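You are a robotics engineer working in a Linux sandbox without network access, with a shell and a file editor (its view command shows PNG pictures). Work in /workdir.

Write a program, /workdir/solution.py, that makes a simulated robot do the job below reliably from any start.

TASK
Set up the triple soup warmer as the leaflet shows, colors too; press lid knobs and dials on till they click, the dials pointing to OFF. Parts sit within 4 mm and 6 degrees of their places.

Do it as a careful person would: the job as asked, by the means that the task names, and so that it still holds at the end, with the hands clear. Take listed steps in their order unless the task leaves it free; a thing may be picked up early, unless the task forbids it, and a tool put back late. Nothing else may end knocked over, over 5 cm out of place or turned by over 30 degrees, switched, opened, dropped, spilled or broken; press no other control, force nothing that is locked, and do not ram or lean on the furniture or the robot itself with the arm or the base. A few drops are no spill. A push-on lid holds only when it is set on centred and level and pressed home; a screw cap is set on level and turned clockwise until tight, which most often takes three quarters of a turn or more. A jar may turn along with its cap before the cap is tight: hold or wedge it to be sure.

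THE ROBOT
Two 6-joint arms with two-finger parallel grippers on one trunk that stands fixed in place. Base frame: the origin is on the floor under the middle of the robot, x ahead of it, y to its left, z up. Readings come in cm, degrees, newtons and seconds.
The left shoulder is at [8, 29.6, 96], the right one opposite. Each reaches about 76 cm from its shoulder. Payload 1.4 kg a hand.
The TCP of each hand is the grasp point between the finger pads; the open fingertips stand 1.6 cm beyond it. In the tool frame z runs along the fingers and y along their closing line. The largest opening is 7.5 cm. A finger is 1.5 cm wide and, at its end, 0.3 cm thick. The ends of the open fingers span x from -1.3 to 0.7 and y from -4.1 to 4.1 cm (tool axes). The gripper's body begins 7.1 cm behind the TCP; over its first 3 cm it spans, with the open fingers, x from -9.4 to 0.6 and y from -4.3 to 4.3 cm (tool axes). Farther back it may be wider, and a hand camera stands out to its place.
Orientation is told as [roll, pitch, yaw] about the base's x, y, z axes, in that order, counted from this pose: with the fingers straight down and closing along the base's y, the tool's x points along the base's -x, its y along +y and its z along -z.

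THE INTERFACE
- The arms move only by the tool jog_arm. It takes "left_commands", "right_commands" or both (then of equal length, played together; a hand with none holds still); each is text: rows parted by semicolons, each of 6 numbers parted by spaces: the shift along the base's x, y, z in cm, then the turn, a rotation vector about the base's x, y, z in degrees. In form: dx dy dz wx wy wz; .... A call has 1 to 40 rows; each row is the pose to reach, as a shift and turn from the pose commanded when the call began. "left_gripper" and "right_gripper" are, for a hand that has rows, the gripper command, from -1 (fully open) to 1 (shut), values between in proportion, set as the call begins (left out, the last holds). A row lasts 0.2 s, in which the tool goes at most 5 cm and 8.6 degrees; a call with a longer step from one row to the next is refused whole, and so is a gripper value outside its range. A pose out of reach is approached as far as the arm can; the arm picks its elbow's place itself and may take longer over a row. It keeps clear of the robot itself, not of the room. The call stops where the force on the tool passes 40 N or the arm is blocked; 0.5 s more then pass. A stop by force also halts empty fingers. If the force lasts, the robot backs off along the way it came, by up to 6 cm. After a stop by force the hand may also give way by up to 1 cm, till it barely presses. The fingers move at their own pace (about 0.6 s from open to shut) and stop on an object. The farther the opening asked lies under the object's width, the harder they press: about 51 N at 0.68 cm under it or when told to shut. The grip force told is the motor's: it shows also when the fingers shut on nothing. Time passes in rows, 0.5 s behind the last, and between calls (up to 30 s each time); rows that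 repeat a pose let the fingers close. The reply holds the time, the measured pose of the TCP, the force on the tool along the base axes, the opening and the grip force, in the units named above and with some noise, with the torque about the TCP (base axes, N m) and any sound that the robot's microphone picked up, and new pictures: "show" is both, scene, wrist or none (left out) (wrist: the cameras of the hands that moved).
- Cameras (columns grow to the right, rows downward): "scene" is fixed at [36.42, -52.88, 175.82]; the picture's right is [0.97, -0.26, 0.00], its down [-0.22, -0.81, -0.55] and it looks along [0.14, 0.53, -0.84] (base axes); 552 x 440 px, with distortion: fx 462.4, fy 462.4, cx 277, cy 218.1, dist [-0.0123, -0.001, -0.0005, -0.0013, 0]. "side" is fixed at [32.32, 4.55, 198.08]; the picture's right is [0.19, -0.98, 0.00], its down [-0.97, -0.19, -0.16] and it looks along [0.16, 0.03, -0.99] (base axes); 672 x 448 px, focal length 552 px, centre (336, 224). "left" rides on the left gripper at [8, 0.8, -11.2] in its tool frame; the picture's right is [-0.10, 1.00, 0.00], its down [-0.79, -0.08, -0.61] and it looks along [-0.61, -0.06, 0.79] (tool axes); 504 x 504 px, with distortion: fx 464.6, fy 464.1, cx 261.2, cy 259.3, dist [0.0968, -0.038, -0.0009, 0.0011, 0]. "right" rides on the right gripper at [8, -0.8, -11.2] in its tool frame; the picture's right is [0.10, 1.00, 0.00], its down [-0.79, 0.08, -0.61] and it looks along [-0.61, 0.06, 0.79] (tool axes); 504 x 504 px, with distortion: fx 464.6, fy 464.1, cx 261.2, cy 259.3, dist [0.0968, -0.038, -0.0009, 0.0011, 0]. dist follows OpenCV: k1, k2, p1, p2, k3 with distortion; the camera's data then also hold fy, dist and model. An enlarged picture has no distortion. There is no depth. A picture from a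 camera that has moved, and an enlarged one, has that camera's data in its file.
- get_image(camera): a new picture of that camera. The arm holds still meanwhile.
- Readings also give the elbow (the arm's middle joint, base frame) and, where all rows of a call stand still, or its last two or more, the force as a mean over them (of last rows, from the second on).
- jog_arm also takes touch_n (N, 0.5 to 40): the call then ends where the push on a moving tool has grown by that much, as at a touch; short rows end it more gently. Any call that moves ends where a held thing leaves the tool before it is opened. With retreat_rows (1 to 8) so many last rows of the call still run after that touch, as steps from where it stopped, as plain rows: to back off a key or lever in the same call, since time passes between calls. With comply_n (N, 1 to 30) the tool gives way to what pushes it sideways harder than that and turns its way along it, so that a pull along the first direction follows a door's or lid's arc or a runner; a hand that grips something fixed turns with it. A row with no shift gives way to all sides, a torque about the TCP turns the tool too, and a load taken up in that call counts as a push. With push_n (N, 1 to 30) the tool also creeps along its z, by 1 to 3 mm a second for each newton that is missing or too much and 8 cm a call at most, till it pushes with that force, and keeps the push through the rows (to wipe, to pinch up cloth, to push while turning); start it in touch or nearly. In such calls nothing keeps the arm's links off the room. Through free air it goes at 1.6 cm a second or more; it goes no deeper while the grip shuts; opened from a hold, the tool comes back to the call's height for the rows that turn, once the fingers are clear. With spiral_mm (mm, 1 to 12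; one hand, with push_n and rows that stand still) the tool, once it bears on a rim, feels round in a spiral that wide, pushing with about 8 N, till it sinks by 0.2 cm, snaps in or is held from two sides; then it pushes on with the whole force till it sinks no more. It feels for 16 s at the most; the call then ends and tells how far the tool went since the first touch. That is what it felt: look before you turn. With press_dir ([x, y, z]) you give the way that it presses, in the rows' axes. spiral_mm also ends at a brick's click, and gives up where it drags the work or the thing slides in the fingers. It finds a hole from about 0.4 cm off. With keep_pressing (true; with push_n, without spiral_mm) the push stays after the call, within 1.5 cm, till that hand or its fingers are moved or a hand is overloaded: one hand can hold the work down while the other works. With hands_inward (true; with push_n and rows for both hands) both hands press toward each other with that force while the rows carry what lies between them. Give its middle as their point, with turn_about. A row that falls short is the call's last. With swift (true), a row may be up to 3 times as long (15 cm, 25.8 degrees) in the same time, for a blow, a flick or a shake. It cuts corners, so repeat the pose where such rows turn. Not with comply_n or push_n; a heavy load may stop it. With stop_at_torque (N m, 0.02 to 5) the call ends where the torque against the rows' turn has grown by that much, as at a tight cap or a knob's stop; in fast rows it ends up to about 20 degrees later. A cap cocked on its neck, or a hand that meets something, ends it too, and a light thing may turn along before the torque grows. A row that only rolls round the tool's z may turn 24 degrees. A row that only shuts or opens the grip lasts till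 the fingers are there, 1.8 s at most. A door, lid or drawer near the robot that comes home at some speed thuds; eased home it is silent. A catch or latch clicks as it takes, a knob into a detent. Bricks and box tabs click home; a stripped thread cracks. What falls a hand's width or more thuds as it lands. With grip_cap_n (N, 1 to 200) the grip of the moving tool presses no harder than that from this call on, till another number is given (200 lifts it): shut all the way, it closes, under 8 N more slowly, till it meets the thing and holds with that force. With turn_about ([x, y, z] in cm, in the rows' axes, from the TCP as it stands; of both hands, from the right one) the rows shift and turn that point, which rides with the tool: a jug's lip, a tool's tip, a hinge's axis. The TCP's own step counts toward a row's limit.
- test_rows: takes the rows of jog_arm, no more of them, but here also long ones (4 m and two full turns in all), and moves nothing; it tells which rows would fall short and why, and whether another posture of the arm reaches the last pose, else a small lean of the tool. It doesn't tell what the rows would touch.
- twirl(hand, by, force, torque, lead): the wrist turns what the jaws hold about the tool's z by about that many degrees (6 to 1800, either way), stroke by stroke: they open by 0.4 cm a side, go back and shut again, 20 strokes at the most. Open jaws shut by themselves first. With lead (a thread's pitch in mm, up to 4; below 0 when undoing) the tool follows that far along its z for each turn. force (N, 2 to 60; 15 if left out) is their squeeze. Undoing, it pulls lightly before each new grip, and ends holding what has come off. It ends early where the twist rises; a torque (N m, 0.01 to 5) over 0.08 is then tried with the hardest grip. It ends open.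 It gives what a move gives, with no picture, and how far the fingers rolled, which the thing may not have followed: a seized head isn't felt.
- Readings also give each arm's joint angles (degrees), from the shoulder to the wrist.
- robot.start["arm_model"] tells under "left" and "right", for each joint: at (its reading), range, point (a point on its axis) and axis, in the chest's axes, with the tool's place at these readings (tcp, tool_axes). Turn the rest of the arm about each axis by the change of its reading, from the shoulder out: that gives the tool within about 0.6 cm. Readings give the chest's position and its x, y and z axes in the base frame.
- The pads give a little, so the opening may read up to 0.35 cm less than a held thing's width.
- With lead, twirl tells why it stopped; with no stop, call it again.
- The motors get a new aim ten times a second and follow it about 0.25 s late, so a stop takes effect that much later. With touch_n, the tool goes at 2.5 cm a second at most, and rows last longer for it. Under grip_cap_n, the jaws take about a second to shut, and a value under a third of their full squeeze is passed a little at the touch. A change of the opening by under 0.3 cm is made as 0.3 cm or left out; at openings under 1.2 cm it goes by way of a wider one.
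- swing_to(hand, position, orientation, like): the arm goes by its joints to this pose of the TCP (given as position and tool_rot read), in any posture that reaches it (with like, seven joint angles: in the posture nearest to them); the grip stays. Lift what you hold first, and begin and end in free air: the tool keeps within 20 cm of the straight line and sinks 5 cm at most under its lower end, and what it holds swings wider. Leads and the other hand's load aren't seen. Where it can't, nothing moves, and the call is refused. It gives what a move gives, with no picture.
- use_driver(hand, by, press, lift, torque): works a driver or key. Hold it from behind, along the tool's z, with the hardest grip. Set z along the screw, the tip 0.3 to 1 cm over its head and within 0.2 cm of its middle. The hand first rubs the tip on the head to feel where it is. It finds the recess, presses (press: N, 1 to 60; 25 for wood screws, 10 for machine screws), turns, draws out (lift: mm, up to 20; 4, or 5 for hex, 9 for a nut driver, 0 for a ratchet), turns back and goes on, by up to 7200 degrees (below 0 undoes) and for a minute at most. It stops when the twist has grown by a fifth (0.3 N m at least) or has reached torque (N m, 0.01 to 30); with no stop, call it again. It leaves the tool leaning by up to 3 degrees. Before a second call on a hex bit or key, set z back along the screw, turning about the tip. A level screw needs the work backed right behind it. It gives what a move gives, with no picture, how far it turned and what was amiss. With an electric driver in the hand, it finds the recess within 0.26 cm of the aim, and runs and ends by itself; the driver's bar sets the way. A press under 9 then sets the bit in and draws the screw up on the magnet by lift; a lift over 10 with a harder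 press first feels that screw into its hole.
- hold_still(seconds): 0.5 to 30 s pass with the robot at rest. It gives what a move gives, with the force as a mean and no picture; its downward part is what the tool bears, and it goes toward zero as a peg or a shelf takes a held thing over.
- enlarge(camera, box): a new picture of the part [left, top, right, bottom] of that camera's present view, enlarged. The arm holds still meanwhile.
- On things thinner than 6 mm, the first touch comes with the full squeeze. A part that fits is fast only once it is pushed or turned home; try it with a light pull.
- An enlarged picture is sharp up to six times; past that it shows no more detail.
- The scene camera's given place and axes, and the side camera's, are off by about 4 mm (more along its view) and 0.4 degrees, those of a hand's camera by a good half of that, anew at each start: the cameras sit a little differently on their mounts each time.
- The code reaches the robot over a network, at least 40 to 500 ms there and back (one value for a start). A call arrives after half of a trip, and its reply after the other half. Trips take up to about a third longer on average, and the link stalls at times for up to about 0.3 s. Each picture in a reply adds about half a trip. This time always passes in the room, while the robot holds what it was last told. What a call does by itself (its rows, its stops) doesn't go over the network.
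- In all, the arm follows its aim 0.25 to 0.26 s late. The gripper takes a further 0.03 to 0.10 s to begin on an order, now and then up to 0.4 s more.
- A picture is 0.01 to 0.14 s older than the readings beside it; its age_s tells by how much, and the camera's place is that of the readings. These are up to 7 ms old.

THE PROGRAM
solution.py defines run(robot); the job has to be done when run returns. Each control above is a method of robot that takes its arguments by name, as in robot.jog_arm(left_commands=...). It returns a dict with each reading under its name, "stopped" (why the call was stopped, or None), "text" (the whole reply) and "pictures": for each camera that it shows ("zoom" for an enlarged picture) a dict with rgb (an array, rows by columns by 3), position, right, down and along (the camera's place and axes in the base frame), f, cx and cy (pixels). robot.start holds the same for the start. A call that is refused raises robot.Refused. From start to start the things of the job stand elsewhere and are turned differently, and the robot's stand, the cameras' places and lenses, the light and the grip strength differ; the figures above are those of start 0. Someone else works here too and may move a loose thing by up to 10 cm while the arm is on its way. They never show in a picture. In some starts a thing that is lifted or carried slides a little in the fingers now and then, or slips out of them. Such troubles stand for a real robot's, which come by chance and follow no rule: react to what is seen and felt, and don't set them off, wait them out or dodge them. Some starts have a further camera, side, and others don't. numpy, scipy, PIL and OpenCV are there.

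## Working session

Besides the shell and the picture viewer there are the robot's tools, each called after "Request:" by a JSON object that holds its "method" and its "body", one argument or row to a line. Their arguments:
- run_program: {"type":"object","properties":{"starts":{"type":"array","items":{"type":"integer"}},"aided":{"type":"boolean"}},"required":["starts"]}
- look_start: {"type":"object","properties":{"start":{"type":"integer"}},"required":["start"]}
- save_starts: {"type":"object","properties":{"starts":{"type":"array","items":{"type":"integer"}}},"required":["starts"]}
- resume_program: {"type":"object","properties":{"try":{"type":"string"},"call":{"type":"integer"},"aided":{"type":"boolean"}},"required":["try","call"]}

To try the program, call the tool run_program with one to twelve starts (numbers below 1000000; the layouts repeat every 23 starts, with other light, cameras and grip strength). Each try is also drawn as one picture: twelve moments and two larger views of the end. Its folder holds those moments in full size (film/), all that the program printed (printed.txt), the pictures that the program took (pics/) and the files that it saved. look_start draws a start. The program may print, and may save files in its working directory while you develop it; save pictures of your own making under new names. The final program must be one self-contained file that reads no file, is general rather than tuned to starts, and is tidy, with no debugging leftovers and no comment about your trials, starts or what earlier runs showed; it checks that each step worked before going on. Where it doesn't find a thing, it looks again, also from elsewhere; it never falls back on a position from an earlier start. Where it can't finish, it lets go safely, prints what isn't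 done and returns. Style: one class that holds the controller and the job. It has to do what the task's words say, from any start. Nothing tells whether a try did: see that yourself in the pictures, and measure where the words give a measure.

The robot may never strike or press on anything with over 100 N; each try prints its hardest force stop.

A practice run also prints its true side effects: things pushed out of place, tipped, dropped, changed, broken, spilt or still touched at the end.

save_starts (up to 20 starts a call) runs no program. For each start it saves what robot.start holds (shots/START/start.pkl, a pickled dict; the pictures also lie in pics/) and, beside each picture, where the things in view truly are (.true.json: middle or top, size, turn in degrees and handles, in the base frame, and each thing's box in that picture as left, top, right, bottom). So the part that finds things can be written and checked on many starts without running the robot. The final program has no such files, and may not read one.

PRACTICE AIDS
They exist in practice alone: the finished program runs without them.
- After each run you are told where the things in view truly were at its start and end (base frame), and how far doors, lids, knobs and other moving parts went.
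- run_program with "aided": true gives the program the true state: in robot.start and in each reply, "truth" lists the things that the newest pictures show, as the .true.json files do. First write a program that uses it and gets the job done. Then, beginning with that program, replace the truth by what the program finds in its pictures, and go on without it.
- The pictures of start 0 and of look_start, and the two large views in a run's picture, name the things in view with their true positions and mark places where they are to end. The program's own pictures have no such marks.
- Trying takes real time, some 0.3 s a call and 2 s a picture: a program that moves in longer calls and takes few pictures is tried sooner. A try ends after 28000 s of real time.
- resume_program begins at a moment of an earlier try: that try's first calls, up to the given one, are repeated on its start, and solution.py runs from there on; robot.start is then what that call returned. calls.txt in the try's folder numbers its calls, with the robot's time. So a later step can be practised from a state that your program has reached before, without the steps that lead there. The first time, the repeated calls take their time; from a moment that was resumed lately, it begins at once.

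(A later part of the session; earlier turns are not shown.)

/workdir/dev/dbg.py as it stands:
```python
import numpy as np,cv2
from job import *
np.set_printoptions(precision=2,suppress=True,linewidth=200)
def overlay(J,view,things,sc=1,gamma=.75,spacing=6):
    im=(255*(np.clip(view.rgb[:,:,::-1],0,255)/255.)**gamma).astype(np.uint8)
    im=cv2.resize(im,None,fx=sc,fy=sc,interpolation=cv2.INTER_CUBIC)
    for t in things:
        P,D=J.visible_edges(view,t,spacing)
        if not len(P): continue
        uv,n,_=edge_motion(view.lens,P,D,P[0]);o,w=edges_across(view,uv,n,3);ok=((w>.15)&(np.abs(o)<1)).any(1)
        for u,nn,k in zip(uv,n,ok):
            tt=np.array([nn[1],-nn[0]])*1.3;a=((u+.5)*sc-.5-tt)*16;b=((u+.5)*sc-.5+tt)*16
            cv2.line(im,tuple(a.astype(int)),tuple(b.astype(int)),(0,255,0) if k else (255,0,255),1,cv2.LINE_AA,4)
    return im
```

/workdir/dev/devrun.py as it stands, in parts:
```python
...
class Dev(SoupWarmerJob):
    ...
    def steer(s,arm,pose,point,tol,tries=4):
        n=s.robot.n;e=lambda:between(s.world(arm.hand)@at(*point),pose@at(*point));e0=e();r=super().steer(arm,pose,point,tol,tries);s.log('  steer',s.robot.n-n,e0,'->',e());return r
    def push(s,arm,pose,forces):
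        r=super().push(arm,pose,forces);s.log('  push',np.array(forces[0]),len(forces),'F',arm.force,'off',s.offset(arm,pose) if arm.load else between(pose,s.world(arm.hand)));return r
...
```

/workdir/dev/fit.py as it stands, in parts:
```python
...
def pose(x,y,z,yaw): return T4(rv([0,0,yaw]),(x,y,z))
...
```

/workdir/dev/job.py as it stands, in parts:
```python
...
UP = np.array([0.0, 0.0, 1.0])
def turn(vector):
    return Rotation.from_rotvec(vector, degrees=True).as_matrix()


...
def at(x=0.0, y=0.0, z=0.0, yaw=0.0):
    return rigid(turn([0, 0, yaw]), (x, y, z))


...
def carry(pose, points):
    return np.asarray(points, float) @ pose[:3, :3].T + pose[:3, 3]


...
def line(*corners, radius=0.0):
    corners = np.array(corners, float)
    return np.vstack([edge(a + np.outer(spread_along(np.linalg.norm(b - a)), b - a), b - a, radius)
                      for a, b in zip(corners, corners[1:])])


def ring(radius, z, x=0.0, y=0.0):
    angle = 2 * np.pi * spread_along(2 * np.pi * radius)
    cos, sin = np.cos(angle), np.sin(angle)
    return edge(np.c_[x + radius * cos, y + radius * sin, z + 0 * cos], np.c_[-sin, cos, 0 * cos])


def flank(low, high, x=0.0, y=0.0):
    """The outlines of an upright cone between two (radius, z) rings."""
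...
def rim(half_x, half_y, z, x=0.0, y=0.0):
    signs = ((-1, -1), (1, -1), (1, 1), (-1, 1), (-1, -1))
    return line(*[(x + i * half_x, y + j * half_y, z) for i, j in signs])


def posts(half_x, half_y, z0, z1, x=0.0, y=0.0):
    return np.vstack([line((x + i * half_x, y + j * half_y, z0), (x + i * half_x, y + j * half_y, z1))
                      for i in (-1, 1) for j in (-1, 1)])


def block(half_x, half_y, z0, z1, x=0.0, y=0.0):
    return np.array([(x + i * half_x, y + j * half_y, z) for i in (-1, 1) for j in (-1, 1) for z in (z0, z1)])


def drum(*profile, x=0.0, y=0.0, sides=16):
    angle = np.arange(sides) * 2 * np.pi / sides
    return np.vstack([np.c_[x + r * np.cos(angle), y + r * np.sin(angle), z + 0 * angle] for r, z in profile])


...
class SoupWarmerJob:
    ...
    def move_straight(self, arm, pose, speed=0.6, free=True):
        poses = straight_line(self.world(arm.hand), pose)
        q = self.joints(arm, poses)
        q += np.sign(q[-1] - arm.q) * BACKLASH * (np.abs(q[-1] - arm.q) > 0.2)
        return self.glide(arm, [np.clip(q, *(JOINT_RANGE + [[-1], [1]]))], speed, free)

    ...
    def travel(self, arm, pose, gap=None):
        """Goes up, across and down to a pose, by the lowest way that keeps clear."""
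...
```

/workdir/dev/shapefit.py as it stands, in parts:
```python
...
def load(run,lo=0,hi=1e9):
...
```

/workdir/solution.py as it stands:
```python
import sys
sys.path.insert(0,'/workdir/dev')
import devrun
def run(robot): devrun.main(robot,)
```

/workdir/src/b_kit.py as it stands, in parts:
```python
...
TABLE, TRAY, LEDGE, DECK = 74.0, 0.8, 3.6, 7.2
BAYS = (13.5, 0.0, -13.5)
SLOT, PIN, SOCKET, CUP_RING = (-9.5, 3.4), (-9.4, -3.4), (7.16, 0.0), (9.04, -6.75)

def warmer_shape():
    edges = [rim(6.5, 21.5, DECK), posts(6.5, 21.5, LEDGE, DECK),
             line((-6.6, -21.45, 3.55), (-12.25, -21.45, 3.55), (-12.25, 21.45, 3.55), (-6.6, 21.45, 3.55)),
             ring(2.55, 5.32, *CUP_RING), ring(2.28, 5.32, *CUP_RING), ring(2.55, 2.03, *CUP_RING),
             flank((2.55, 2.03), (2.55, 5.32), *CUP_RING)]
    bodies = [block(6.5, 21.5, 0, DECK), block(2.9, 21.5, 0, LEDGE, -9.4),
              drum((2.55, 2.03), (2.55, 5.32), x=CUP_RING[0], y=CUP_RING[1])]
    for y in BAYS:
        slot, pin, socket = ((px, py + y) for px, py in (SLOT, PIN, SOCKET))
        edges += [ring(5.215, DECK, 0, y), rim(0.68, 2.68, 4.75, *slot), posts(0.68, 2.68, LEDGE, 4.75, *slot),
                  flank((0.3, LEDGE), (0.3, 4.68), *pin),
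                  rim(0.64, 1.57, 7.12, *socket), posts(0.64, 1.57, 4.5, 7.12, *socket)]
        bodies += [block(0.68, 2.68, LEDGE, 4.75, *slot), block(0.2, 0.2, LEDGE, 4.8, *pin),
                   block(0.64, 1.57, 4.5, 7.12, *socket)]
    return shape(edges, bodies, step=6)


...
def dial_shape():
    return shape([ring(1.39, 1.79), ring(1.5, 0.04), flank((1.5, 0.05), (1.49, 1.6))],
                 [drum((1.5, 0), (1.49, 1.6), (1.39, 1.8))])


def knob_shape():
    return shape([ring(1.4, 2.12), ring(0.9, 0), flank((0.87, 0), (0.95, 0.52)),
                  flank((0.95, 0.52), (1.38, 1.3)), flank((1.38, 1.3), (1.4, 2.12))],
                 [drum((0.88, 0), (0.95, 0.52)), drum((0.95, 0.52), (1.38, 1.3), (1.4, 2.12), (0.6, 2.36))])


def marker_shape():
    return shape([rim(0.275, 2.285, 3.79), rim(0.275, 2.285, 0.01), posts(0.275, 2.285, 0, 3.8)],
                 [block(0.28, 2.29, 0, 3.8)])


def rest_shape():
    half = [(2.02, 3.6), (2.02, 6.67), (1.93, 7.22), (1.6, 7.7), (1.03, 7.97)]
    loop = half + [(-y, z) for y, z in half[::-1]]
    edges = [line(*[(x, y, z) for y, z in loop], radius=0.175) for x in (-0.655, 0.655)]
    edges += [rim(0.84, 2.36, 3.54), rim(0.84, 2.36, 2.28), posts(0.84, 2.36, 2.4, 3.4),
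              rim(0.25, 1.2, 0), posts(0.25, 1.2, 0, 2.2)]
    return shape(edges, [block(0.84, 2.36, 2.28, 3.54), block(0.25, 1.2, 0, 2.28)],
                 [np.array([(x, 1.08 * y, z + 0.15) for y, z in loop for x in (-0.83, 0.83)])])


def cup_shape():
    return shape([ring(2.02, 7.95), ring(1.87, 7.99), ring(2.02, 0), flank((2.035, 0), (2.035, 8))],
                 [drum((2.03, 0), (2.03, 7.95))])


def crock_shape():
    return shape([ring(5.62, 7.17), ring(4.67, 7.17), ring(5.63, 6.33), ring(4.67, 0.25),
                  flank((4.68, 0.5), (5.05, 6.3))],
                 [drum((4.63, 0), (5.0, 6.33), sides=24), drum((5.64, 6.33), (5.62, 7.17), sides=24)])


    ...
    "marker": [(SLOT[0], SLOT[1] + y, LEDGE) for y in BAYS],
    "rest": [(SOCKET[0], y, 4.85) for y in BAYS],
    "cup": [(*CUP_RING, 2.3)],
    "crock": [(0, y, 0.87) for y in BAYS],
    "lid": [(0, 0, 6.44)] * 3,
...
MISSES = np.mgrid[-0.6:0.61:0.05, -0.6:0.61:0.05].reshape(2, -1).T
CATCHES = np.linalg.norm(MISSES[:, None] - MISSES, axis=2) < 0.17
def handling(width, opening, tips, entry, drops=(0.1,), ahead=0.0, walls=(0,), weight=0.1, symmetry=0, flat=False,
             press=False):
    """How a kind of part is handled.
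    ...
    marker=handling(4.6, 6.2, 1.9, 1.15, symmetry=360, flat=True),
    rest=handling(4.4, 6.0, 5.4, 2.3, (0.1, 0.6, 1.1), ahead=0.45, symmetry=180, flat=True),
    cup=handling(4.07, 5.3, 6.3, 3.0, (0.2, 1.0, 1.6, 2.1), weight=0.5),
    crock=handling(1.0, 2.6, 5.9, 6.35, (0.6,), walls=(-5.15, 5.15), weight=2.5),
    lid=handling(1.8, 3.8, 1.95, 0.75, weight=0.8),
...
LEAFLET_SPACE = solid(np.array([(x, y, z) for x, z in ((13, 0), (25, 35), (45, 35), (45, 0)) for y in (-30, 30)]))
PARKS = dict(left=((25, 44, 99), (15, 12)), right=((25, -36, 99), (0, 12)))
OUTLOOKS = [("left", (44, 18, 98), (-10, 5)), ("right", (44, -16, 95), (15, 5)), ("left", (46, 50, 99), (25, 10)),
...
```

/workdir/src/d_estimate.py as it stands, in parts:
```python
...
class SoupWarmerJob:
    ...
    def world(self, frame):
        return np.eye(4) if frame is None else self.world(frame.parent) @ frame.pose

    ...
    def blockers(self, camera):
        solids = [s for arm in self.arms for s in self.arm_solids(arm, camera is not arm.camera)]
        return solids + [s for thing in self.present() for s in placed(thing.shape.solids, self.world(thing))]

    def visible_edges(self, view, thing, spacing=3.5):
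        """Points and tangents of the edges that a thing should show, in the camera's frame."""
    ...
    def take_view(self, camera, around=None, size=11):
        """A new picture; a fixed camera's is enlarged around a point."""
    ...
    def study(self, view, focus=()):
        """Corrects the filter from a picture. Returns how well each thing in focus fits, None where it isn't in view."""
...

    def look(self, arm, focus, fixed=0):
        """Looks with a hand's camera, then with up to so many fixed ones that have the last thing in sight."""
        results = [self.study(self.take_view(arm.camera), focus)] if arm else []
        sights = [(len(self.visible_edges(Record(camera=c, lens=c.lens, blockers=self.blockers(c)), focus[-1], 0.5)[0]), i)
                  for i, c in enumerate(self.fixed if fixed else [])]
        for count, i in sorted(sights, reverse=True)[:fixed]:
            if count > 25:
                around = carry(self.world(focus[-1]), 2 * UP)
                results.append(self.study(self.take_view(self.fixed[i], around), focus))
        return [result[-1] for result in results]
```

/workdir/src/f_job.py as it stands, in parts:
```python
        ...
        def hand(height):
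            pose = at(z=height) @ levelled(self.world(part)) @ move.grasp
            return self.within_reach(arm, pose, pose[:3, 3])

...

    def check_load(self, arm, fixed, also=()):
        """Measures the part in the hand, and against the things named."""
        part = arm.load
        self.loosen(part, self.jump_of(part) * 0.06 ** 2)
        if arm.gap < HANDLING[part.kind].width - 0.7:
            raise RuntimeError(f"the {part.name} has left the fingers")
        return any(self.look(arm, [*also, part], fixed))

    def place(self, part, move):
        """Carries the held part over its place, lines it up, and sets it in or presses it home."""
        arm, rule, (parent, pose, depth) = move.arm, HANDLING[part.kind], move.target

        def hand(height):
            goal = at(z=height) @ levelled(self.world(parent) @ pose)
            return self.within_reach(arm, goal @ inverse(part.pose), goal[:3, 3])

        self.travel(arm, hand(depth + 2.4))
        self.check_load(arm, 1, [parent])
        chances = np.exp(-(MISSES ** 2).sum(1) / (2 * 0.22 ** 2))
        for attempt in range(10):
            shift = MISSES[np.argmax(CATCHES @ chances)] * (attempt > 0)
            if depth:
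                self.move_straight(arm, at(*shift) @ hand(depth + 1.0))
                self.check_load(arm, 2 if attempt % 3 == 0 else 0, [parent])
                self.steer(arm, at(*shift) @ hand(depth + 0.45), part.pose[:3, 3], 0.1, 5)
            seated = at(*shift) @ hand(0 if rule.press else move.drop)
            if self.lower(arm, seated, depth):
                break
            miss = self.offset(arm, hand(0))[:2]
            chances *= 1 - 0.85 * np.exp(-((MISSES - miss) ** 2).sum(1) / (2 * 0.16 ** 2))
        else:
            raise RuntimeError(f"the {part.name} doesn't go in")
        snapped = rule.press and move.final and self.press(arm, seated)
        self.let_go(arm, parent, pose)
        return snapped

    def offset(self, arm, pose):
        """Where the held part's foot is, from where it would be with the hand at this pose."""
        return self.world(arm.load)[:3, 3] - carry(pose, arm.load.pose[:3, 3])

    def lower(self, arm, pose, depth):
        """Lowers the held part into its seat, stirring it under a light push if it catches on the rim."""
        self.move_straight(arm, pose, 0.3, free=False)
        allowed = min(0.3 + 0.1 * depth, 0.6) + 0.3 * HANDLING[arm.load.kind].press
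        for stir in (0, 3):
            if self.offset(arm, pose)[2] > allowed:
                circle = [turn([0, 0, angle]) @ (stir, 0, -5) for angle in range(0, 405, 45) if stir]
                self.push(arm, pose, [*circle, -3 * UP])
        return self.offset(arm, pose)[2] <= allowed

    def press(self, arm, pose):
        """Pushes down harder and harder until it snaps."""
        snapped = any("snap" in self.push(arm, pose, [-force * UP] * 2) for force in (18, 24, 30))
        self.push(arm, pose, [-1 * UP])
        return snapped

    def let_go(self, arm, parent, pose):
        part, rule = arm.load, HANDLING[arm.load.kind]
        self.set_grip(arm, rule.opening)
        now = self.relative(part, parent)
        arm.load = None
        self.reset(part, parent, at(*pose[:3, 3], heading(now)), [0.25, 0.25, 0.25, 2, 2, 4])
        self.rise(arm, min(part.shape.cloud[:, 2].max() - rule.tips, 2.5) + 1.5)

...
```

```bash
cd /workdir; cat dev/devrun.py dev/mk.sh dev/build.py; ls dev runs
```

```text
"""Dev wrapper: logs, overlays, checkpoints."""
import sys,os,pickle,time,json,traceback,glob
sys.path.insert(0,'/workdir/dev')
import job
from dbg import *
class Rob:
    def __init__(s,r,n=0): s.r=r;s.start=r.start;s.n=n;s.Refused=r.Refused;s.t=r.start.get('t',0);s.real=0
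    def __getattr__(s,k):
        def f(**kw):
            t0=time.time();s.n+=1;rep=getattr(s.r,k)(**kw);s.real+=time.time()-t0;s.t=rep.get('t',s.t);s.last=rep
            for l in rep['text'].split('\n'):
                if not l.startswith(('left','right','t:','chest')) and k=='jog_arm' and l.strip(): print('    TEXT',s.n,l[:200])
            return rep
        return f
def ps(T): return '[%.2f %.2f %.2f | %.1f %.1f %.1f]'%(*T[:3,3],*turn_vector(T[:3,:3]))
class Dev(SoupWarmerJob):
    stop=None;keep=False
    def __init__(s,robot): os.makedirs('o',exist_ok=True);s.moves=[];s.cur=None;super().__init__(Rob(robot))
    def log(s,*a): print('%d t%.0f'%(s.robot.n,s.robot.t),*a,flush=True)
    def take_view(s,camera,around=None,size=11):
        s.flush();v=super().take_view(camera,around,size);v.pic=s.robot.last['pictures'][camera.name if around is None else 'zoom'];v.rgb=v.pic['rgb'];v.n=s.robot.n;v.notes=[];s.cur=v;return v
    def flush(s):
        v=s.cur;s.cur=None
        if v is None: return
        v.blockers=s.blockers(v.camera);a=[a for a in s.arms if a.camera is v.camera]
        cv2.imwrite('o/%03d.jpg'%v.n,overlay(s,v,s.present()+(a[0].fingers if a else []),1.5),[1,88])
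        if 'warmer' in s.boards:
            W=s.boards['warmer'];arm=a[0] if a else next((x for x in s.arms if x.load),s.arms[0])
            pickle.dump(dict(n=v.n,cam=v.camera.name,pic={k:x for k,x in v.pic.items() if k!='rgb'},eye=s.relative(v.camera,W),hand=s.relative(arm.hand,W),gap=arm.gap,q=1,held=arm.load and arm.load.kind,
                things=[(t.name,t.kind,s.relative(t,W)) for t in s.present()]),open('o/%03d.pkl'%v.n,'wb'))
    def note(s,view,thing,fit):
        if fit: view.notes.append('%s%.0f'%(thing.kind[:2],fit.quality*100)+('' if fit.good else '!'))
        return super().note(view,thing,fit)
    def study(s,view,focus=()):
        r=super().study(view,focus);x=''
        if focus:
            f=focus[-1];o=focus[0] if len(focus)>1 else f.parent
            x='| %s %s sd%s'%(f.name,ps(s.relative(f,o)),s.doubt(f,o)[:3].round(2))+(' inhand '+ps(f.pose) if any(a.load is f for a in s.arms) else '')
        s.log('  see',view.camera.name,' '.join(view.notes),x);return r
    def send(s,arm,aims,*a,**o):
        s.flush();q0,a0=arm.q,arm.aim
        try: return super().send(arm,aims,*a,**o)
        finally: s.moves.append(dict(n=s.robot.n,side=arm.side,q0=q0,a0=a0,aims=np.array(aims),q=arm.q,sag=s.holding_lead(arm,arm.q),load=arm.load and arm.load.kind,F=arm.force,who=sys._getframe(2).f_code.co_name))
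    def steer(s,arm,pose,point,tol,tries=4):
        n=s.robot.n;e=lambda:between(s.world(arm.hand)@at(*point),pose@at(*point));e0=e();r=super().steer(arm,pose,point,tol,tries);s.log('  steer',s.robot.n-n,e0,'->',e());return r
    def push(s,arm,pose,forces):
        r=super().push(arm,pose,forces);s.log('  push',np.array(forces[0]),len(forces),'F',arm.force,'off',s.offset(arm,pose) if arm.load else between(pose,s.world(arm.hand)));return r
    def lower(s,arm,pose,depth):
        s.log('  lower from',s.offset(arm,pose));r=super().lower(arm,pose,depth);s.log('  lower',r,'off',between(pose@arm.load.pose,s.world(arm.load)),'F',arm.force);return r
    def set_grip(s,arm,gap): super().set_grip(arm,gap);s.log('  grip',gap,'->',arm.gap)
    def pick(s,part,m):
        G=levelled(s.world(part))@m.grasp;P=levelled(s.world(m.target[0])@m.target[1])@m.grasp
        az=lambda T:np.degrees(np.arctan2(-T[0,1],T[1,1]))
        s.log('PICK',part.name,ps(s.world(part)),m.arm.name,'cost %.1f tilt %.0f az %.0f->%.0f drop %.1f'%(m.cost,np.degrees(np.arccos(-G[2,2])),az(G),az(P),m.drop),'to',P[:3,3],'final' if m.final else 'RELAY')
        return super().pick(part,m)
    def is_seated(s,part,seat,arm):
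        r=super().is_seated(part,seat,arm);s.log('SEATED' if r else 'NOT SEATED',part.name,ps(inverse(seat.pose)@s.relative(part,seat.parent)));return r
    def find_board(s,view,group,beside):
        super().find_board(view,group,beside);s.log('board',group[0].name,not group[0].lost,ps(group[0].pose),' '.join(view.notes));view.notes=[]
    def next_pair(s,parts,seats):
        s.flush();r=s.robot;s.robot=None;pickle.dump((r.n,s.__dict__),open('ck_%d.pkl'%r.n,'wb'));s.robot=r
        s.log('CHECKPOINT',parts[0].kind,'real %.0f cpu %.0f'%(r.real,time.process_time()))
        if Dev.stop==parts[0].kind: raise SystemError('stop')
        return super().next_pair(parts,seats)
def main(robot,resume=None,stop=None):
    Dev.stop=stop
    if resume:
        n,d=pickle.load(open(glob.glob('/workdir/runs/'+resume)[0],'rb'));J=Dev.__new__(Dev);J.__dict__.update(d);J.robot=Rob(robot,n);os.makedirs('o',exist_ok=True);J.survey=lambda:None
        J.survey=None;del J.survey;Dev.survey=lambda s:None
        for t in J.things: t.shape=SHAPES[t.kind]
        for s in J.seats: s.pose=at(*LEAFLET[s.kind][COLOURS.index(s.colour)])
    else: J=Dev(robot);Dev.survey=SoupWarmerJob.survey
    try: J.run()
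    except Exception: traceback.print_exc(file=sys.stdout)
    J.flush();pickle.dump(J.moves,open('moves.pkl','wb'))
    J.log('END real %.0f cpu %.0f'%(J.robot.real,time.process_time()),'joint offsets',[a.flange.learnt for a in J.arms])
    if 'warmer' in J.boards: print('warmer',ps(J.boards['warmer'].pose))
#!/bin/bash
# usage: mk.sh "resume='009*/ck_20.pkl',stop='marker'"
cd /workdir && python3 dev/build.py && cat > solution.py <<F
import sys
sys.path.insert(0,'/workdir/dev')
import devrun
def run(robot): devrun.main(robot,$1)
F
python3 -c "import sys;sys.path.insert(0,'dev');import devrun"
import glob
def build():
    s=''.join(open(f).read() for f in sorted(glob.glob('/workdir/src/*.py')))
    open('/workdir/dev/job.py','w').write(s);return s
if __name__=='__main__': build()
dev:
__pycache__
arm2.py
build.py
cam.py
ctl.py
dbg.py
devrun.py
err1.pkl
err1.py
err14.pkl
fit.py
gb.pkl
geo_base.py
geo_parts.py
gp.pkl
job.py
kin.py
mk.sh
mont.py
ortho.py
osheet.py
plot.py
reach.py
shapefit.py
sheet.py
t_boards.py
t_c2.py
t_collect.py
t_crop.py
t_err.py
t_fingers.py
t_moves.py
t_replay.py
t_s2.py
t_s3.py
t_shapes.py
views.pkl

runs:
003_start0
004_start0
005_start0
005_start14
005_start15
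006_start1
007_start1
007_start14
008_start0
009_start0
010_start0
011_start0
012_start0
013_start0
014_start0
015_start0
```

```bash
cd /workdir; grep -v "  see \|steer" runs/015*/printed.txt | cut -c1-170 | sed -n 1,175p
```

```text
3 t5 board warmer True [65.00 17.95 74.00 | 0.0 0.0 -0.3] wa77
3 t5 board crock tray True [57.21 56.74 74.00 | -0.0 0.0 1.7] cr61 cr63 cr69 cu78
3 t5 board lid tray True [57.01 -19.82 74.00 | -0.0 -0.0 -0.1] li94 li94 li97 di60 di64 di68
6 t12 board rack True [46.75 18.69 74.00 | -0.0 0.0 1.3] wa80 li78 ra47 re70 re61 ma76 ma94 ma81
18 t27 CHECKPOINT dial real 35 cpu 10
18 t27 PICK dial [45.81 -13.72 74.80 | -0.1 -0.0 -38.4] left cost 2.7 tilt 26 az -46->-8 drop 0.1 to [54.54 28.23 79.73] final
29 t59   grip 0 -> 2.91
39 t78   lower from [-0.01  0.02  1.53]
40 t80   lower True off [ 0.04 -0.04  0.12 -0.02 -0.08  0.05] F [-0.5  0.6  2.7]
    TEXT 41 heard: snap
41 t82   push [ -0.  -0. -18.] 2 F [ 0.2  0.3 16.8] off [-0.39 -0.05 -0.35]
42 t84   push [-0. -0. -1.] 1 F [-1.4 -0.6  2.5] off [ 0.02 -0.05 -0.04]
43 t84   grip 4.6 -> 4.59
46 t86 SEATED dial [-0.01 0.02 0.02 | -0.0 0.2 -0.3]
46 t86 CHECKPOINT dial real 132 cpu 23
46 t86 PICK dial [45.75 -9.01 74.80 | 0.3 0.4 25.9] left cost 3.7 tilt 26 az 2->-24 drop 0.1 to [54.46 14.79 79.72] final
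53 t105   grip 0 -> 2.82
62 t120   lower from [0.04 0.01 2.01]
64 t123   push [-0. -0. -3.] 1 F [0.  0.6 1.2] off [-0.08  0.11  0.43]
64 t123   lower True off [-0.08  0.11  0.43  0.18  0.36 -0.03] F [0.  0.6 1.2]
    TEXT 65 heard: snap
65 t124   push [ -0.  -0. -18.] 2 F [ 0.4  0.3 16. ] off [-0.41  0.2  -0.35]
66 t126   push [-0. -0. -1.] 1 F [-1.3  1.1  1.2] off [-0.01  0.05 -0.  ]
67 t127   grip 4.6 -> 4.62
70 t129 SEATED dial [-0.00 0.03 0.03 | 0.1 0.3 -0.6]
70 t129 CHECKPOINT dial real 182 cpu 32
70 t129 PICK dial [45.78 -18.62 74.81 | 0.0 0.0 69.4] right cost 4.3 tilt 26 az 69->0 drop 0.1 to [54.47  1.07 79.72] final
80 t153   grip 0 -> 2.94
88 t171   lower from [-0.07  0.02  1.71]
89 t172   lower True off [-0.17 -0.01  0.36 -0.27 -0.04  0.45] F [0.  0.3 0.7]
    TEXT 90 heard: snap
90 t174   push [ -0.  -0. -18.] 2 F [-0.6  0.3 15.3] off [-0.6  -0.18 -0.62]
91 t176   push [-0. -0. -1.] 1 F [-0.2  0.3 -0.1] off [-0.27 -0.   -0.  ]
92 t177   grip 4.6 -> 4.65
95 t178 SEATED dial [0.00 -0.00 0.02 | -0.0 0.3 0.5]
95 t178 CHECKPOINT marker real 235 cpu 39
95 t178 PICK red marker [46.20 14.81 74.80 | -0.1 -0.1 1.7] left cost 1.9 tilt 38 az 2->0 drop 0.1 to [54.08 21.29 81.16] final
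102 t200   grip 0 -> 4.5
113 t215   lower from [ 0.06 -0.01  1.5 ]
115 t218   push [-0. -0. -3.] 1 F [-1.7 -0.9  5.8] off [ 0.08 -0.08  0.79]
116 t221   push [ 3.  0. -5.] 10 F [-0.9  0.2  2.2] off [ 0.   -0.07 -0.16]
116 t221   lower True off [ 0.   -0.07 -0.16 -0.22 -0.03 -0.01] F [-0.9  0.2  2.2]
117 t222   grip 6.2 -> 6.21
120 t224 SEATED red marker [0.00 -0.15 0.01 | -0.0 -0.1 -0.1]
120 t224 CHECKPOINT marker real 284 cpu 47
120 t224 PICK green marker [46.40 7.82 74.81 | -0.1 -0.1 1.5] left cost 1.2 tilt 17 az 2->0 drop 0.1 to [54.29  7.78 81.21] final
126 t237   grip 0 -> 4.5
136 t249   lower from [-0.09  0.04  1.39]
138 t252   push [-0. -0. -3.] 1 F [-4.9  2.5  2.7] off [-0.1   0.07  0.87]
139 t255   push [ 3.  0. -5.] 10 F [ 2.3 -0.5  1. ] off [ 0.83 -0.25 -0.14]
139 t255   lower True off [ 0.83 -0.25 -0.14 -0.25 -1.47 -0.19] F [ 2.3 -0.5  1. ]
140 t256   grip 6.2 -> 6.21
143 t258 NOT SEATED green marker [0.97 0.01 0.04 | 0.5 -0.0 0.5]
143 t258 PICK green marker [55.62 7.80 77.63 | 0.5 -0.0 0.6] left cost 1.4 tilt 26 az 1->0 drop 0.1 to [54.19  7.79 81.21] final
149 t268   grip 0 -> 4.5
159 t278   lower from [ 0.   -0.07  1.76]
160 t280   lower True off [ 0.02 -0.06  0.17 -0.21 -0.14  0.02] F [-0.7  0.3  0.2]
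161 t280   grip 6.2 -> 6.21
164 t282 SEATED green marker [0.00 -0.12 0.02 | 0.1 -0.0 0.3]
164 t282 CHECKPOINT marker real 348 cpu 59
164 t282 PICK cream marker [46.55 0.82 74.83 | -0.1 0.1 1.6] left cost 1.2 tilt 14 az 2->0 drop 0.1 to [54.3  34.79 81.2 ] final
170 t294   grip 0 -> 4.5
184 t316   lower from [ 0.1  -0.    1.64]
186 t320   push [-0. -0. -3.] 1 F [-1.7 -0.6  5. ] off [ 0.11 -0.13  0.99]
187 t323   push [ 3.  0. -5.] 10 F [-0.8 -0.7  5.9] off [ 0.48 -0.1   1.05]
187 t323   lower False off [ 0.48 -0.1   1.05 -0.17 -1.22  0.17] F [-0.8 -0.7  5.9]
190 t327   lower from [-0.12 -0.    1.52]
192 t330   push [-0. -0. -3.] 1 F [ 0.4 -0.9  6.1] off [0.45 0.08 1.04]
193 t332   push [ 3.  0. -5.] 10 F [0.2 0.2 7.7] off [0.46 0.07 1.  ]
193 t332   lower False off [ 0.46  0.07  1.    0.17 -0.91 -0.09] F [0.2 0.2 7.7]
198 t339   lower from [-0.02 -0.04  1.49]
200 t341   push [-0. -0. -3.] 1 F [-0.6 -1.4  5.3] off [-0.09 -0.05  0.87]
201 t344   push [ 3.  0. -5.] 10 F [0.7 0.6 1.4] off [-0.19 -0.17  0.04]
201 t344   lower True off [-0.19 -0.17  0.04 -0.45  0.28  0.08] F [0.7 0.6 1.4]
202 t345   grip 6.2 -> 6.21
205 t347 SEATED cream marker [0.06 -0.21 -0.00 | 0.0 -0.2 0.4]
205 t347 CHECKPOINT rest real 424 cpu 66
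205 t347 PICK rest [45.76 28.85 74.82 | -0.2 0.2 1.5] left cost 1.3 tilt 47 az 2->0 drop 0.1 to [71.06 31.42 85.81] final
211 t361   grip 0 -> 4.14
223 t380   lower from [0.06 0.05 2.54]
225 t384   push [-0. -0. -3.] 1 F [-0.6 -1.   0.6] off [ 1.   -0.04  0.97]
226 t386   push [ 3.  0. -5.] 10 F [5.1 0.1 2.9] off [ 1.06 -0.14  0.02]
226 t386   lower True off [ 1.06 -0.14  0.02 -0.16 -2.12 -0.23] F [5.1 0.1 2.9]
227 t387   grip 6.0 -> 6.06
230 t389 NOT SEATED rest [0.00 0.00 -0.00 | 0.0 0.0 -0.2]
rest: I can't find the rest
rest: I can't find the rest
rest: I can't find the rest
rest: I can't find the rest
rest: I can't find the rest
rest: I can't find the rest
rest: I can't find the rest
230 t389 CHECKPOINT rest real 475 cpu 77
230 t389 PICK rest [45.99 21.83 74.83 | -0.1 0.1 1.6] left cost 1.6 tilt 50 az 2->0 drop 0.1 to [71.09 17.91 85.77] final
236 t405   grip 0 -> 4.14
246 t420   lower from [-0.06  0.09  2.69]
247 t423   lower True off [-0.04 -0.08  0.14 -0.14  0.15 -0.13] F [-0.4  0.1  0.5]
248 t424   grip 6.0 -> 5.94
251 t426 SEATED rest [0.09 0.15 0.02 | 0.1 0.1 0.1]
251 t426 CHECKPOINT rest real 525 cpu 85
rest: I can't find the rest
rest: I can't find the rest
rest: I can't find the rest
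rest: I can't find the rest
rest: I can't find the rest
rest: I can't find the rest
rest: I can't find the rest
rest: I can't find the rest
251 t426 CHECKPOINT cup real 525 cpu 85
251 t426 PICK cup [49.05 49.19 74.79 | -0.1 0.1 1.8] left cost 4.3 tilt 59 az 26->0 drop 1.0 to [72.49 11.15 83.97] final
257 t442   grip 0 -> 3.99
272 t470   lower from [-0.06  0.12  2.38]
273 t472   lower True off [ 0.06  0.09  0.22 -0.01 -0.    0.22] F [-1.2  0.6  0.1]
274 t473   grip 5.3 -> 5.31
277 t475 SEATED cup [0.07 0.11 0.06 | -0.0 0.1 -24.4]
277 t475 CHECKPOINT crock real 594 cpu 97
277 t475 PICK cream crock [63.52 49.67 74.81 | 0.1 -0.2 1.3] left cost 3.2 tilt 32 az 25->8 drop 0.6 to [62.92 36.45 82.46] final
283 t495   grip 0 -> 1.2
294 t516   lower from [-0.    0.12  6.15]
295 t519   lower True off [ 0.13  0.22  0.13  0.3  -0.26  0.18] F [ 1.9 -0.7 -0.5]
296 t520   grip 2.6 -> 2.61
300 t522 NOT SEATED cream crock [0.08 0.08 0.75 | 0.0 0.1 -16.3]
300 t522 PICK cream crock [64.26 31.47 75.61 | -0.0 0.0 -16.2] left cost 4.7 tilt 29 az 16->16 drop 0.6 to [62.28 36.2  82.47] final
307 t535   grip 0 -> 1.02
319 t555   lower from [0.05 0.03 6.12]
320 t558   lower True off [ 0.03  0.16  0.24  0.33 -0.03  0.1 ] F [ 0.3  0.  -2.4]
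321 t559   grip 2.6 -> 2.61
325 t561 NOT SEATED cream crock [0.05 0.18 0.74 | -0.1 0.0 -7.4]
325 t561 PICK cream crock [64.23 31.56 75.60 | -0.1 -0.0 -7.4] left cost 4.7 tilt 29 az 17->16 drop 0.6 to [62.29 36.19 82.47] final
332 t575   grip 0 -> 1.02
344 t592   lower from [0.05 0.02 6.24]
345 t595   lower True off [-0.04  0.2   0.14  0.46  0.07 -0.09] F [ 0.6 -0.3 -1.5]
346 t596   grip 2.6 -> 2.64
350 t597 NOT SEATED cream crock [-0.04 0.13 0.75 | -0.0 0.0 -7.9]
350 t597 PICK cream crock [64.15 31.51 75.61 | -0.0 0.0 -7.8] left cost 4.7 tilt 29 az 16->16 drop 0.6 to [62.28 36.19 82.47] final
357 t608   grip 0 -> 1.08
369 t623   lower from [0.03 0.1  6.16]
370 t626   lower True off [-0.04  0.19  0.16  0.28  0.08  0.17] F [ 1.1 -0.1 -2.3]
371 t627   grip 2.6 -> 2.55
375 t629 NOT SEATED cream crock [0.04 0.14 0.75 | 0.0 0.1 -8.2]
375 t629 PICK cream crock [64.22 31.52 75.61 | 0.0 0.1 -8.1] left cost 4.7 tilt 29 az 16->16 drop 0.6 to [62.28 36.18 82.47] final
382 t640   grip 0 -> 1.05
394 t655   lower from [ 0.11 -0.03  6.37]
395 t658   lower True off [-0.    0.16  0.11  0.32 -0.14 -0.12] F [-1.6 -0.8 -1.2]
396 t659   grip 2.6 -> 2.64
400 t661 NOT SEATED cream crock [-0.00 0.11 0.74 | -0.0 0.0 -2.2]
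400 t661 PICK cream crock [64.17 31.49 75.60 | -0.0 0.0 -2.2] left cost 4.7 tilt 29 az 14->16 drop 0.6 to [62.28 36.19 82.47] final
408 t673   grip 0 -> 1.02
423 t692   lower from [-0.17  0.05  6.19]
424 t695   lower True off [ 0.04  0.03  0.17  0.23 -0.1  -0.15] F [ 0.1  0.5 -0.9]
425 t696   grip 2.6 -> 2.61
429 t698 NOT SEATED cream crock [0.02 0.07 0.75 | 0.0 0.1 0.4]
429 t698 PICK cream crock [64.20 31.45 75.61 | 0.0 0.1 0.4] left cost 4.7 tilt 29 az 16->16 drop 0.6 to [62.28 36.19 82.47] final
436 t709   grip 0 -> 1.05
448 t723   lower from [0.1  0.08 6.17]
449 t726   lower True off [ 0.02  0.1   0.13  0.47  0.08 -0.14] F [ 1.   0.4 -1.8]
450 t727   grip 2.6 -> 2.64
454 t729 NOT SEATED cream crock [0.02 0.11 0.74 | 0.0 0.0 -0.1]
454 t729 PICK cream crock [64.20 31.48 75.60 | -0.0 0.0 -0.0] left cost 4.7 tilt 29 az 16->16 drop 0.6 to [62.28 36.19 82.47] final
460 t738   grip 0 -> 1.14
472 t752   lower from [-0.06  0.1   5.98]
473 t755   lower True off [0.12 0.17 0.14 0.39 0.06 0.19] F [ 0.6 -0.3 -2. ]
474 t756   grip 2.6 -> 2.61
478 t758 NOT SEATED cream crock [0.10 0.19 0.75 | 0.0 0.1 2.7]
478 t758 CHECKPOINT crock real 991 cpu 186
478 t758 PICK red crock [48.70 62.82 74.81 | -0.1 0.1 2.1] left cost 3.2 tilt 32 az 42->0 drop 0.6 to [63.66 23.03 82.46] final
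486 t776   grip 0 -> 1.14
499 t797   lower from [0.01 0.02 5.83]
500 t801   lower True off [-0.17  0.01  0.06  0.11  0.26 -0.05] F [ 0.7 -0.1 -2.4]
501 t801   grip 2.6 -> 2.64
505 t803 NOT SEATED red crock [-0.12 -0.08 0.75 | -0.1 0.0 -40.2]
505 t803 PICK red crock [64.07 17.79 75.61 | -0.1 0.0 -40.1] left cost 4.7 tilt 32 az -0->0 drop 0.6 to [63.66 23.02 82.46] final
512 t815   grip 0 -> 1.17
525 t830   lower from [-0.07  0.07  6.23]
526 t833   lower True off [-0.1   0.07  0.12  0.2   0.33  0.22] F [-0.6  1.  -1.1]
```

View /workdir/start0/pics/000_scene.png

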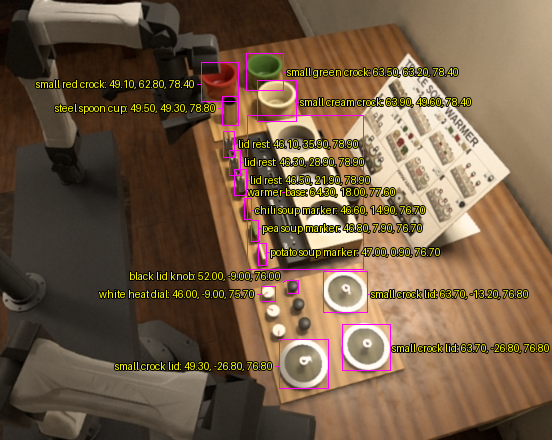

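```bash
cd /workdir; python3 - <<'E'
import re
def sub(f,a,b,n=1):
    s=open(f).read(); assert s.count(a)>=1,(f,a); open(f,'w').write(s.replace(a,b))
K='src/b_kit.py'
sub(K,"SLOT, PIN, SOCKET, CUP_RING = (-9.5, 3.4), (-9.4, -3.4), (7.16, 0.0), (9.04, -6.75)","SLOT, PIN, SOCKET, CUP_RING = (-9.5, 3.2), (-9.4, -3.4), (7.17, 0.0), (9.03, -6.77)")
sub(K,"line((-6.6, -21.45, 3.55), (-12.25, -21.45, 3.55), (-12.25, 21.45, 3.55), (-6.6, 21.45, 3.55))","line((-6.6, -21.45, 3.57), (-12.2, -21.45, 3.57), (-12.2, 21.45, 3.57), (-6.6, 21.45, 3.57))")
sub(K,"""        edges += [ring(5.215, DECK, 0, y), rim(0.68, 2.68, 4.75, *slot), posts(0.68, 2.68, LEDGE, 4.75, *slot),
                  flank((0.3, LEDGE), (0.3, 4.68), *pin),
                  rim(0.64, 1.57, 7.12, *socket), posts(0.64, 1.57, 4.5, 7.12, *socket)]
        bodies += [block(0.68, 2.68, LEDGE, 4.75, *slot), block(0.2, 0.2, LEDGE, 4.8, *pin),
                   block(0.64, 1.57, 4.5, 7.12, *socket)]""",
"""        edges += [ring(5.215, DECK, 0, y), flank((0.29, LEDGE), (0.29, 4.68), *pin),
                  rim(0.68, 2.67, 4.72, *slot), rim(0.455, 2.46, 4.72, *slot), posts(0.68, 2.67, LEDGE, 4.72, *slot),
                  rim(0.64, 1.555, 7.17, *socket), posts(0.64, 1.555, 4.5, 7.17, *socket)]
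        bodies += [block(0.68, 2.67, LEDGE, 4.72, *slot), block(0.2, 0.2, LEDGE, 4.8, *pin),
                   block(0.64, 1.555, 4.5, 7.17, *socket)]""")
sub(K,"[ring(1.39, 1.79), ring(1.5, 0.04), flank((1.5, 0.05), (1.49, 1.6))]","[ring(1.365, 1.8), ring(1.495, 0), flank((1.495, 0.05), (1.495, 1.6))]")
sub(K,"[drum((1.5, 0), (1.49, 1.6), (1.39, 1.8))]","[drum((1.495, 0), (1.495, 1.6), (1.365, 1.8))]")
sub(K,"""[ring(1.4, 2.12), ring(0.9, 0), flank((0.87, 0), (0.95, 0.52)),
                  flank((0.95, 0.52), (1.38, 1.3)), flank((1.38, 1.3), (1.4, 2.12))],
                 [drum((0.88, 0), (0.95, 0.52)), drum((0.95, 0.52), (1.38, 1.3), (1.4, 2.12), (0.6, 2.36))]""",
"""[ring(1.405, 2.14), ring(0.88, 0), flank((0.86, 0), (0.98, 0.61)),
                  flank((0.98, 0.61), (1.36, 1.29)), flank((1.36, 1.29), (1.405, 2.14))],
                 [drum((0.86, 0), (0.98, 0.61)), drum((0.98, 0.61), (1.36, 1.29), (1.405, 2.14), (0.6, 2.36))]""")
sub(K,"[rim(0.275, 2.285, 3.79), rim(0.275, 2.285, 0.01), posts(0.275, 2.285, 0, 3.8)]","[rim(0.285, 2.285, 3.79), rim(0.285, 2.285, 0.01), posts(0.285, 2.285, 0, 3.8)]")
sub(K,"half = [(2.02, 3.6), (2.02, 6.67), (1.93, 7.22), (1.6, 7.7), (1.03, 7.97)]","half = [(2.0, 3.6), (2.0, 6.9), (1.907, 7.3), (1.57, 7.76), (1.01, 7.93)]")
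sub(K,"radius=0.175) for x in (-0.655, 0.655)]","radius=0.152) for x in (-0.657, 0.657)]")
sub(K,"""[rim(0.84, 2.36, 3.54), rim(0.84, 2.36, 2.28), posts(0.84, 2.36, 2.4, 3.4),
              rim(0.25, 1.2, 0), posts(0.25, 1.2, 0, 2.2)]""","""[rim(0.856, 2.36, 3.53), rim(0.856, 2.36, 2.29), posts(0.856, 2.36, 2.4, 3.4),
              rim(0.278, 1.185, 0), posts(0.278, 1.185, 0, 2.2)]""")
sub(K,"[block(0.84, 2.36, 2.28, 3.54), block(0.25, 1.2, 0, 2.28)]","[block(0.856, 2.36, 2.29, 3.53), block(0.278, 1.185, 0, 2.29)]")
sub(K,"[ring(2.02, 7.95), ring(1.87, 7.99), ring(2.02, 0),","[ring(2.02, 7.95), ring(1.895, 7.98), ring(2.02, 0),")
sub(K,"[ring(5.62, 7.17), ring(4.67, 7.17), ring(5.63, 6.33), ring(4.67, 0.25),","[ring(5.615, 7.16), ring(4.68, 7.16), ring(5.645, 6.3), ring(4.7, 0.33),")
sub(K,'(SOCKET[0], y, 4.85)','(SOCKET[0], y, 5.0)')
sub(K,'(*CUP_RING, 2.3)','(*CUP_RING, 2.5)')
sub(K,'(0, y, 0.87)','(0, y, 1.6)')
sub(K,"handling(4.4, 6.0, 5.4, 2.3,","handling(4.3, 6.0, 5.4, 2.17,")
sub(K,"handling(4.07, 5.3, 6.3, 3.0, (0.2, 1.0, 1.6, 2.1)","handling(4.07, 5.3, 6.3, 2.8, (0.2, 0.9, 1.4, 1.9)")
sub(K,"handling(1.0, 2.6, 5.9, 6.35, (0.6,)","handling(1.15, 2.6, 5.9, 5.6, (0.15,)")
sub(K,"PARKS = dict(left=((25, 44, 99), (15, 12)), right=((25, -36, 99), (0, 12)))","PARKS = dict(left=((28, 42, 99), (-40, 30)), right=((30, -32, 99), (48, 32)))")
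D='src/d_estimate.py'
s=open(D).read()
i=s.index("    def look(self, arm, focus, fixed=0):")
s=s[:i]+'''    def look(self, arm, focus, far=0):
        """Looks with a hand's camera, then with up to so many of the others that have the last thing in sight."""
        results = [self.study(self.take_view(arm.camera), focus)] if arm else []
        others = self.fixed + [other.camera for other in self.arms if other is not arm] if far else []
        sights = [len(self.visible_edges(Record(camera=c, lens=c.lens, blockers=self.blockers(c)), focus[-1], 0.5)[0])
                  for c in others]
        for i in np.argsort(sights)[::-1][:far]:
            if sights[i] > 25:
                around = carry(self.world(focus[-1]), 2 * UP)
                results.append(self.study(self.take_view(others[i], around), focus))
        return [result[-1] for result in results]
'''
open(D,'w').write(s)
F='src/f_job.py'
s=open(F).read()
i=s.index("        self.travel(arm, hand(depth + 2.4))"); j=s.index("    def press(self, arm, pose):")
s=s[:i]+'''        self.travel(arm, hand(depth + 2.4))
        self.check_load(arm, 1, [parent])
        chances, drop = np.exp(-(MISSES ** 2).sum(1) / (2 * 0.22 ** 2)), 0 if rule.press else move.drop
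        for attempt in range(10):
            shift = at(*MISSES[np.argmax(CATCHES @ chances)] * (attempt > 0))
            if depth:
                self.move_straight(arm, shift @ hand(depth + 1.0))
                self.check_load(arm, 3 if attempt % 3 == 0 else 0, [parent])
                self.steer(arm, shift @ hand(depth + 0.45), part.pose[:3, 3], 0.1, 5)
            stages = [depth - 0.6, drop] if depth - 0.6 > drop + 0.1 else [drop]
            if all(self.lower(arm, shift @ hand(height)) for height in stages):
                break
            miss = self.offset(arm, hand(0))[:2]
            chances *= 1 - 0.85 * np.exp(-((MISSES - miss) ** 2).sum(1) / (2 * 0.16 ** 2))
        else:
            raise RuntimeError(f"the {part.name} doesn't go in")
        snapped = rule.press and move.final and self.press(arm, shift @ hand(0))
        self.let_go(arm, parent, pose)
        return snapped

    def offset(self, arm, pose):
        """Where the held part's foot is, from where it would be with the hand at this pose."""
        return self.world(arm.load)[:3, 3] - carry(pose, arm.load.pose[:3, 3])

    def lower(self, arm, pose):
        """Lowers the held part; where it catches, leans on it and then stirs it. Returns whether it got there."""
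        self.move_straight(arm, pose, 0.3, free=False)
        spiral = [turn([0, 0, 45 * i]) @ (stir, 0, -4) for i, stir in enumerate(np.linspace(0.8, 2.4, 20))]
        for forces in ([-4 * UP], spiral + [-4 * UP]):
            if self.offset(arm, pose)[2] > 0.3:
                self.push(arm, pose, forces)
        offset = self.offset(arm, pose)
        return offset[2] <= 0.3 and np.linalg.norm(offset[:2]) < 0.55

'''+s[j:]
s=s.replace("def check_load(self, arm, fixed, also=()):","def check_load(self, arm, far, also=()):").replace("[*also, part], fixed))","[*also, part], far))")
open(F,'w').write(s)
sub('dev/devrun.py',"def lower(s,arm,pose,depth):","def lower(s,arm,pose):")
sub('dev/devrun.py',"r=super().lower(arm,pose,depth)","r=super().lower(arm,pose)")
E
dev/mk.sh "resume='015*/ck_277.pkl'"
```

```text
(no output)
```

```bash
cd /workdir; sed -i 's/, 0 if rule.press else move.drop/, 0.3 if rule.press and depth else move.drop/' src/f_job.py; dev/mk.sh "resume='015*/ck_277.pkl'"
```

```text
(no output)
```

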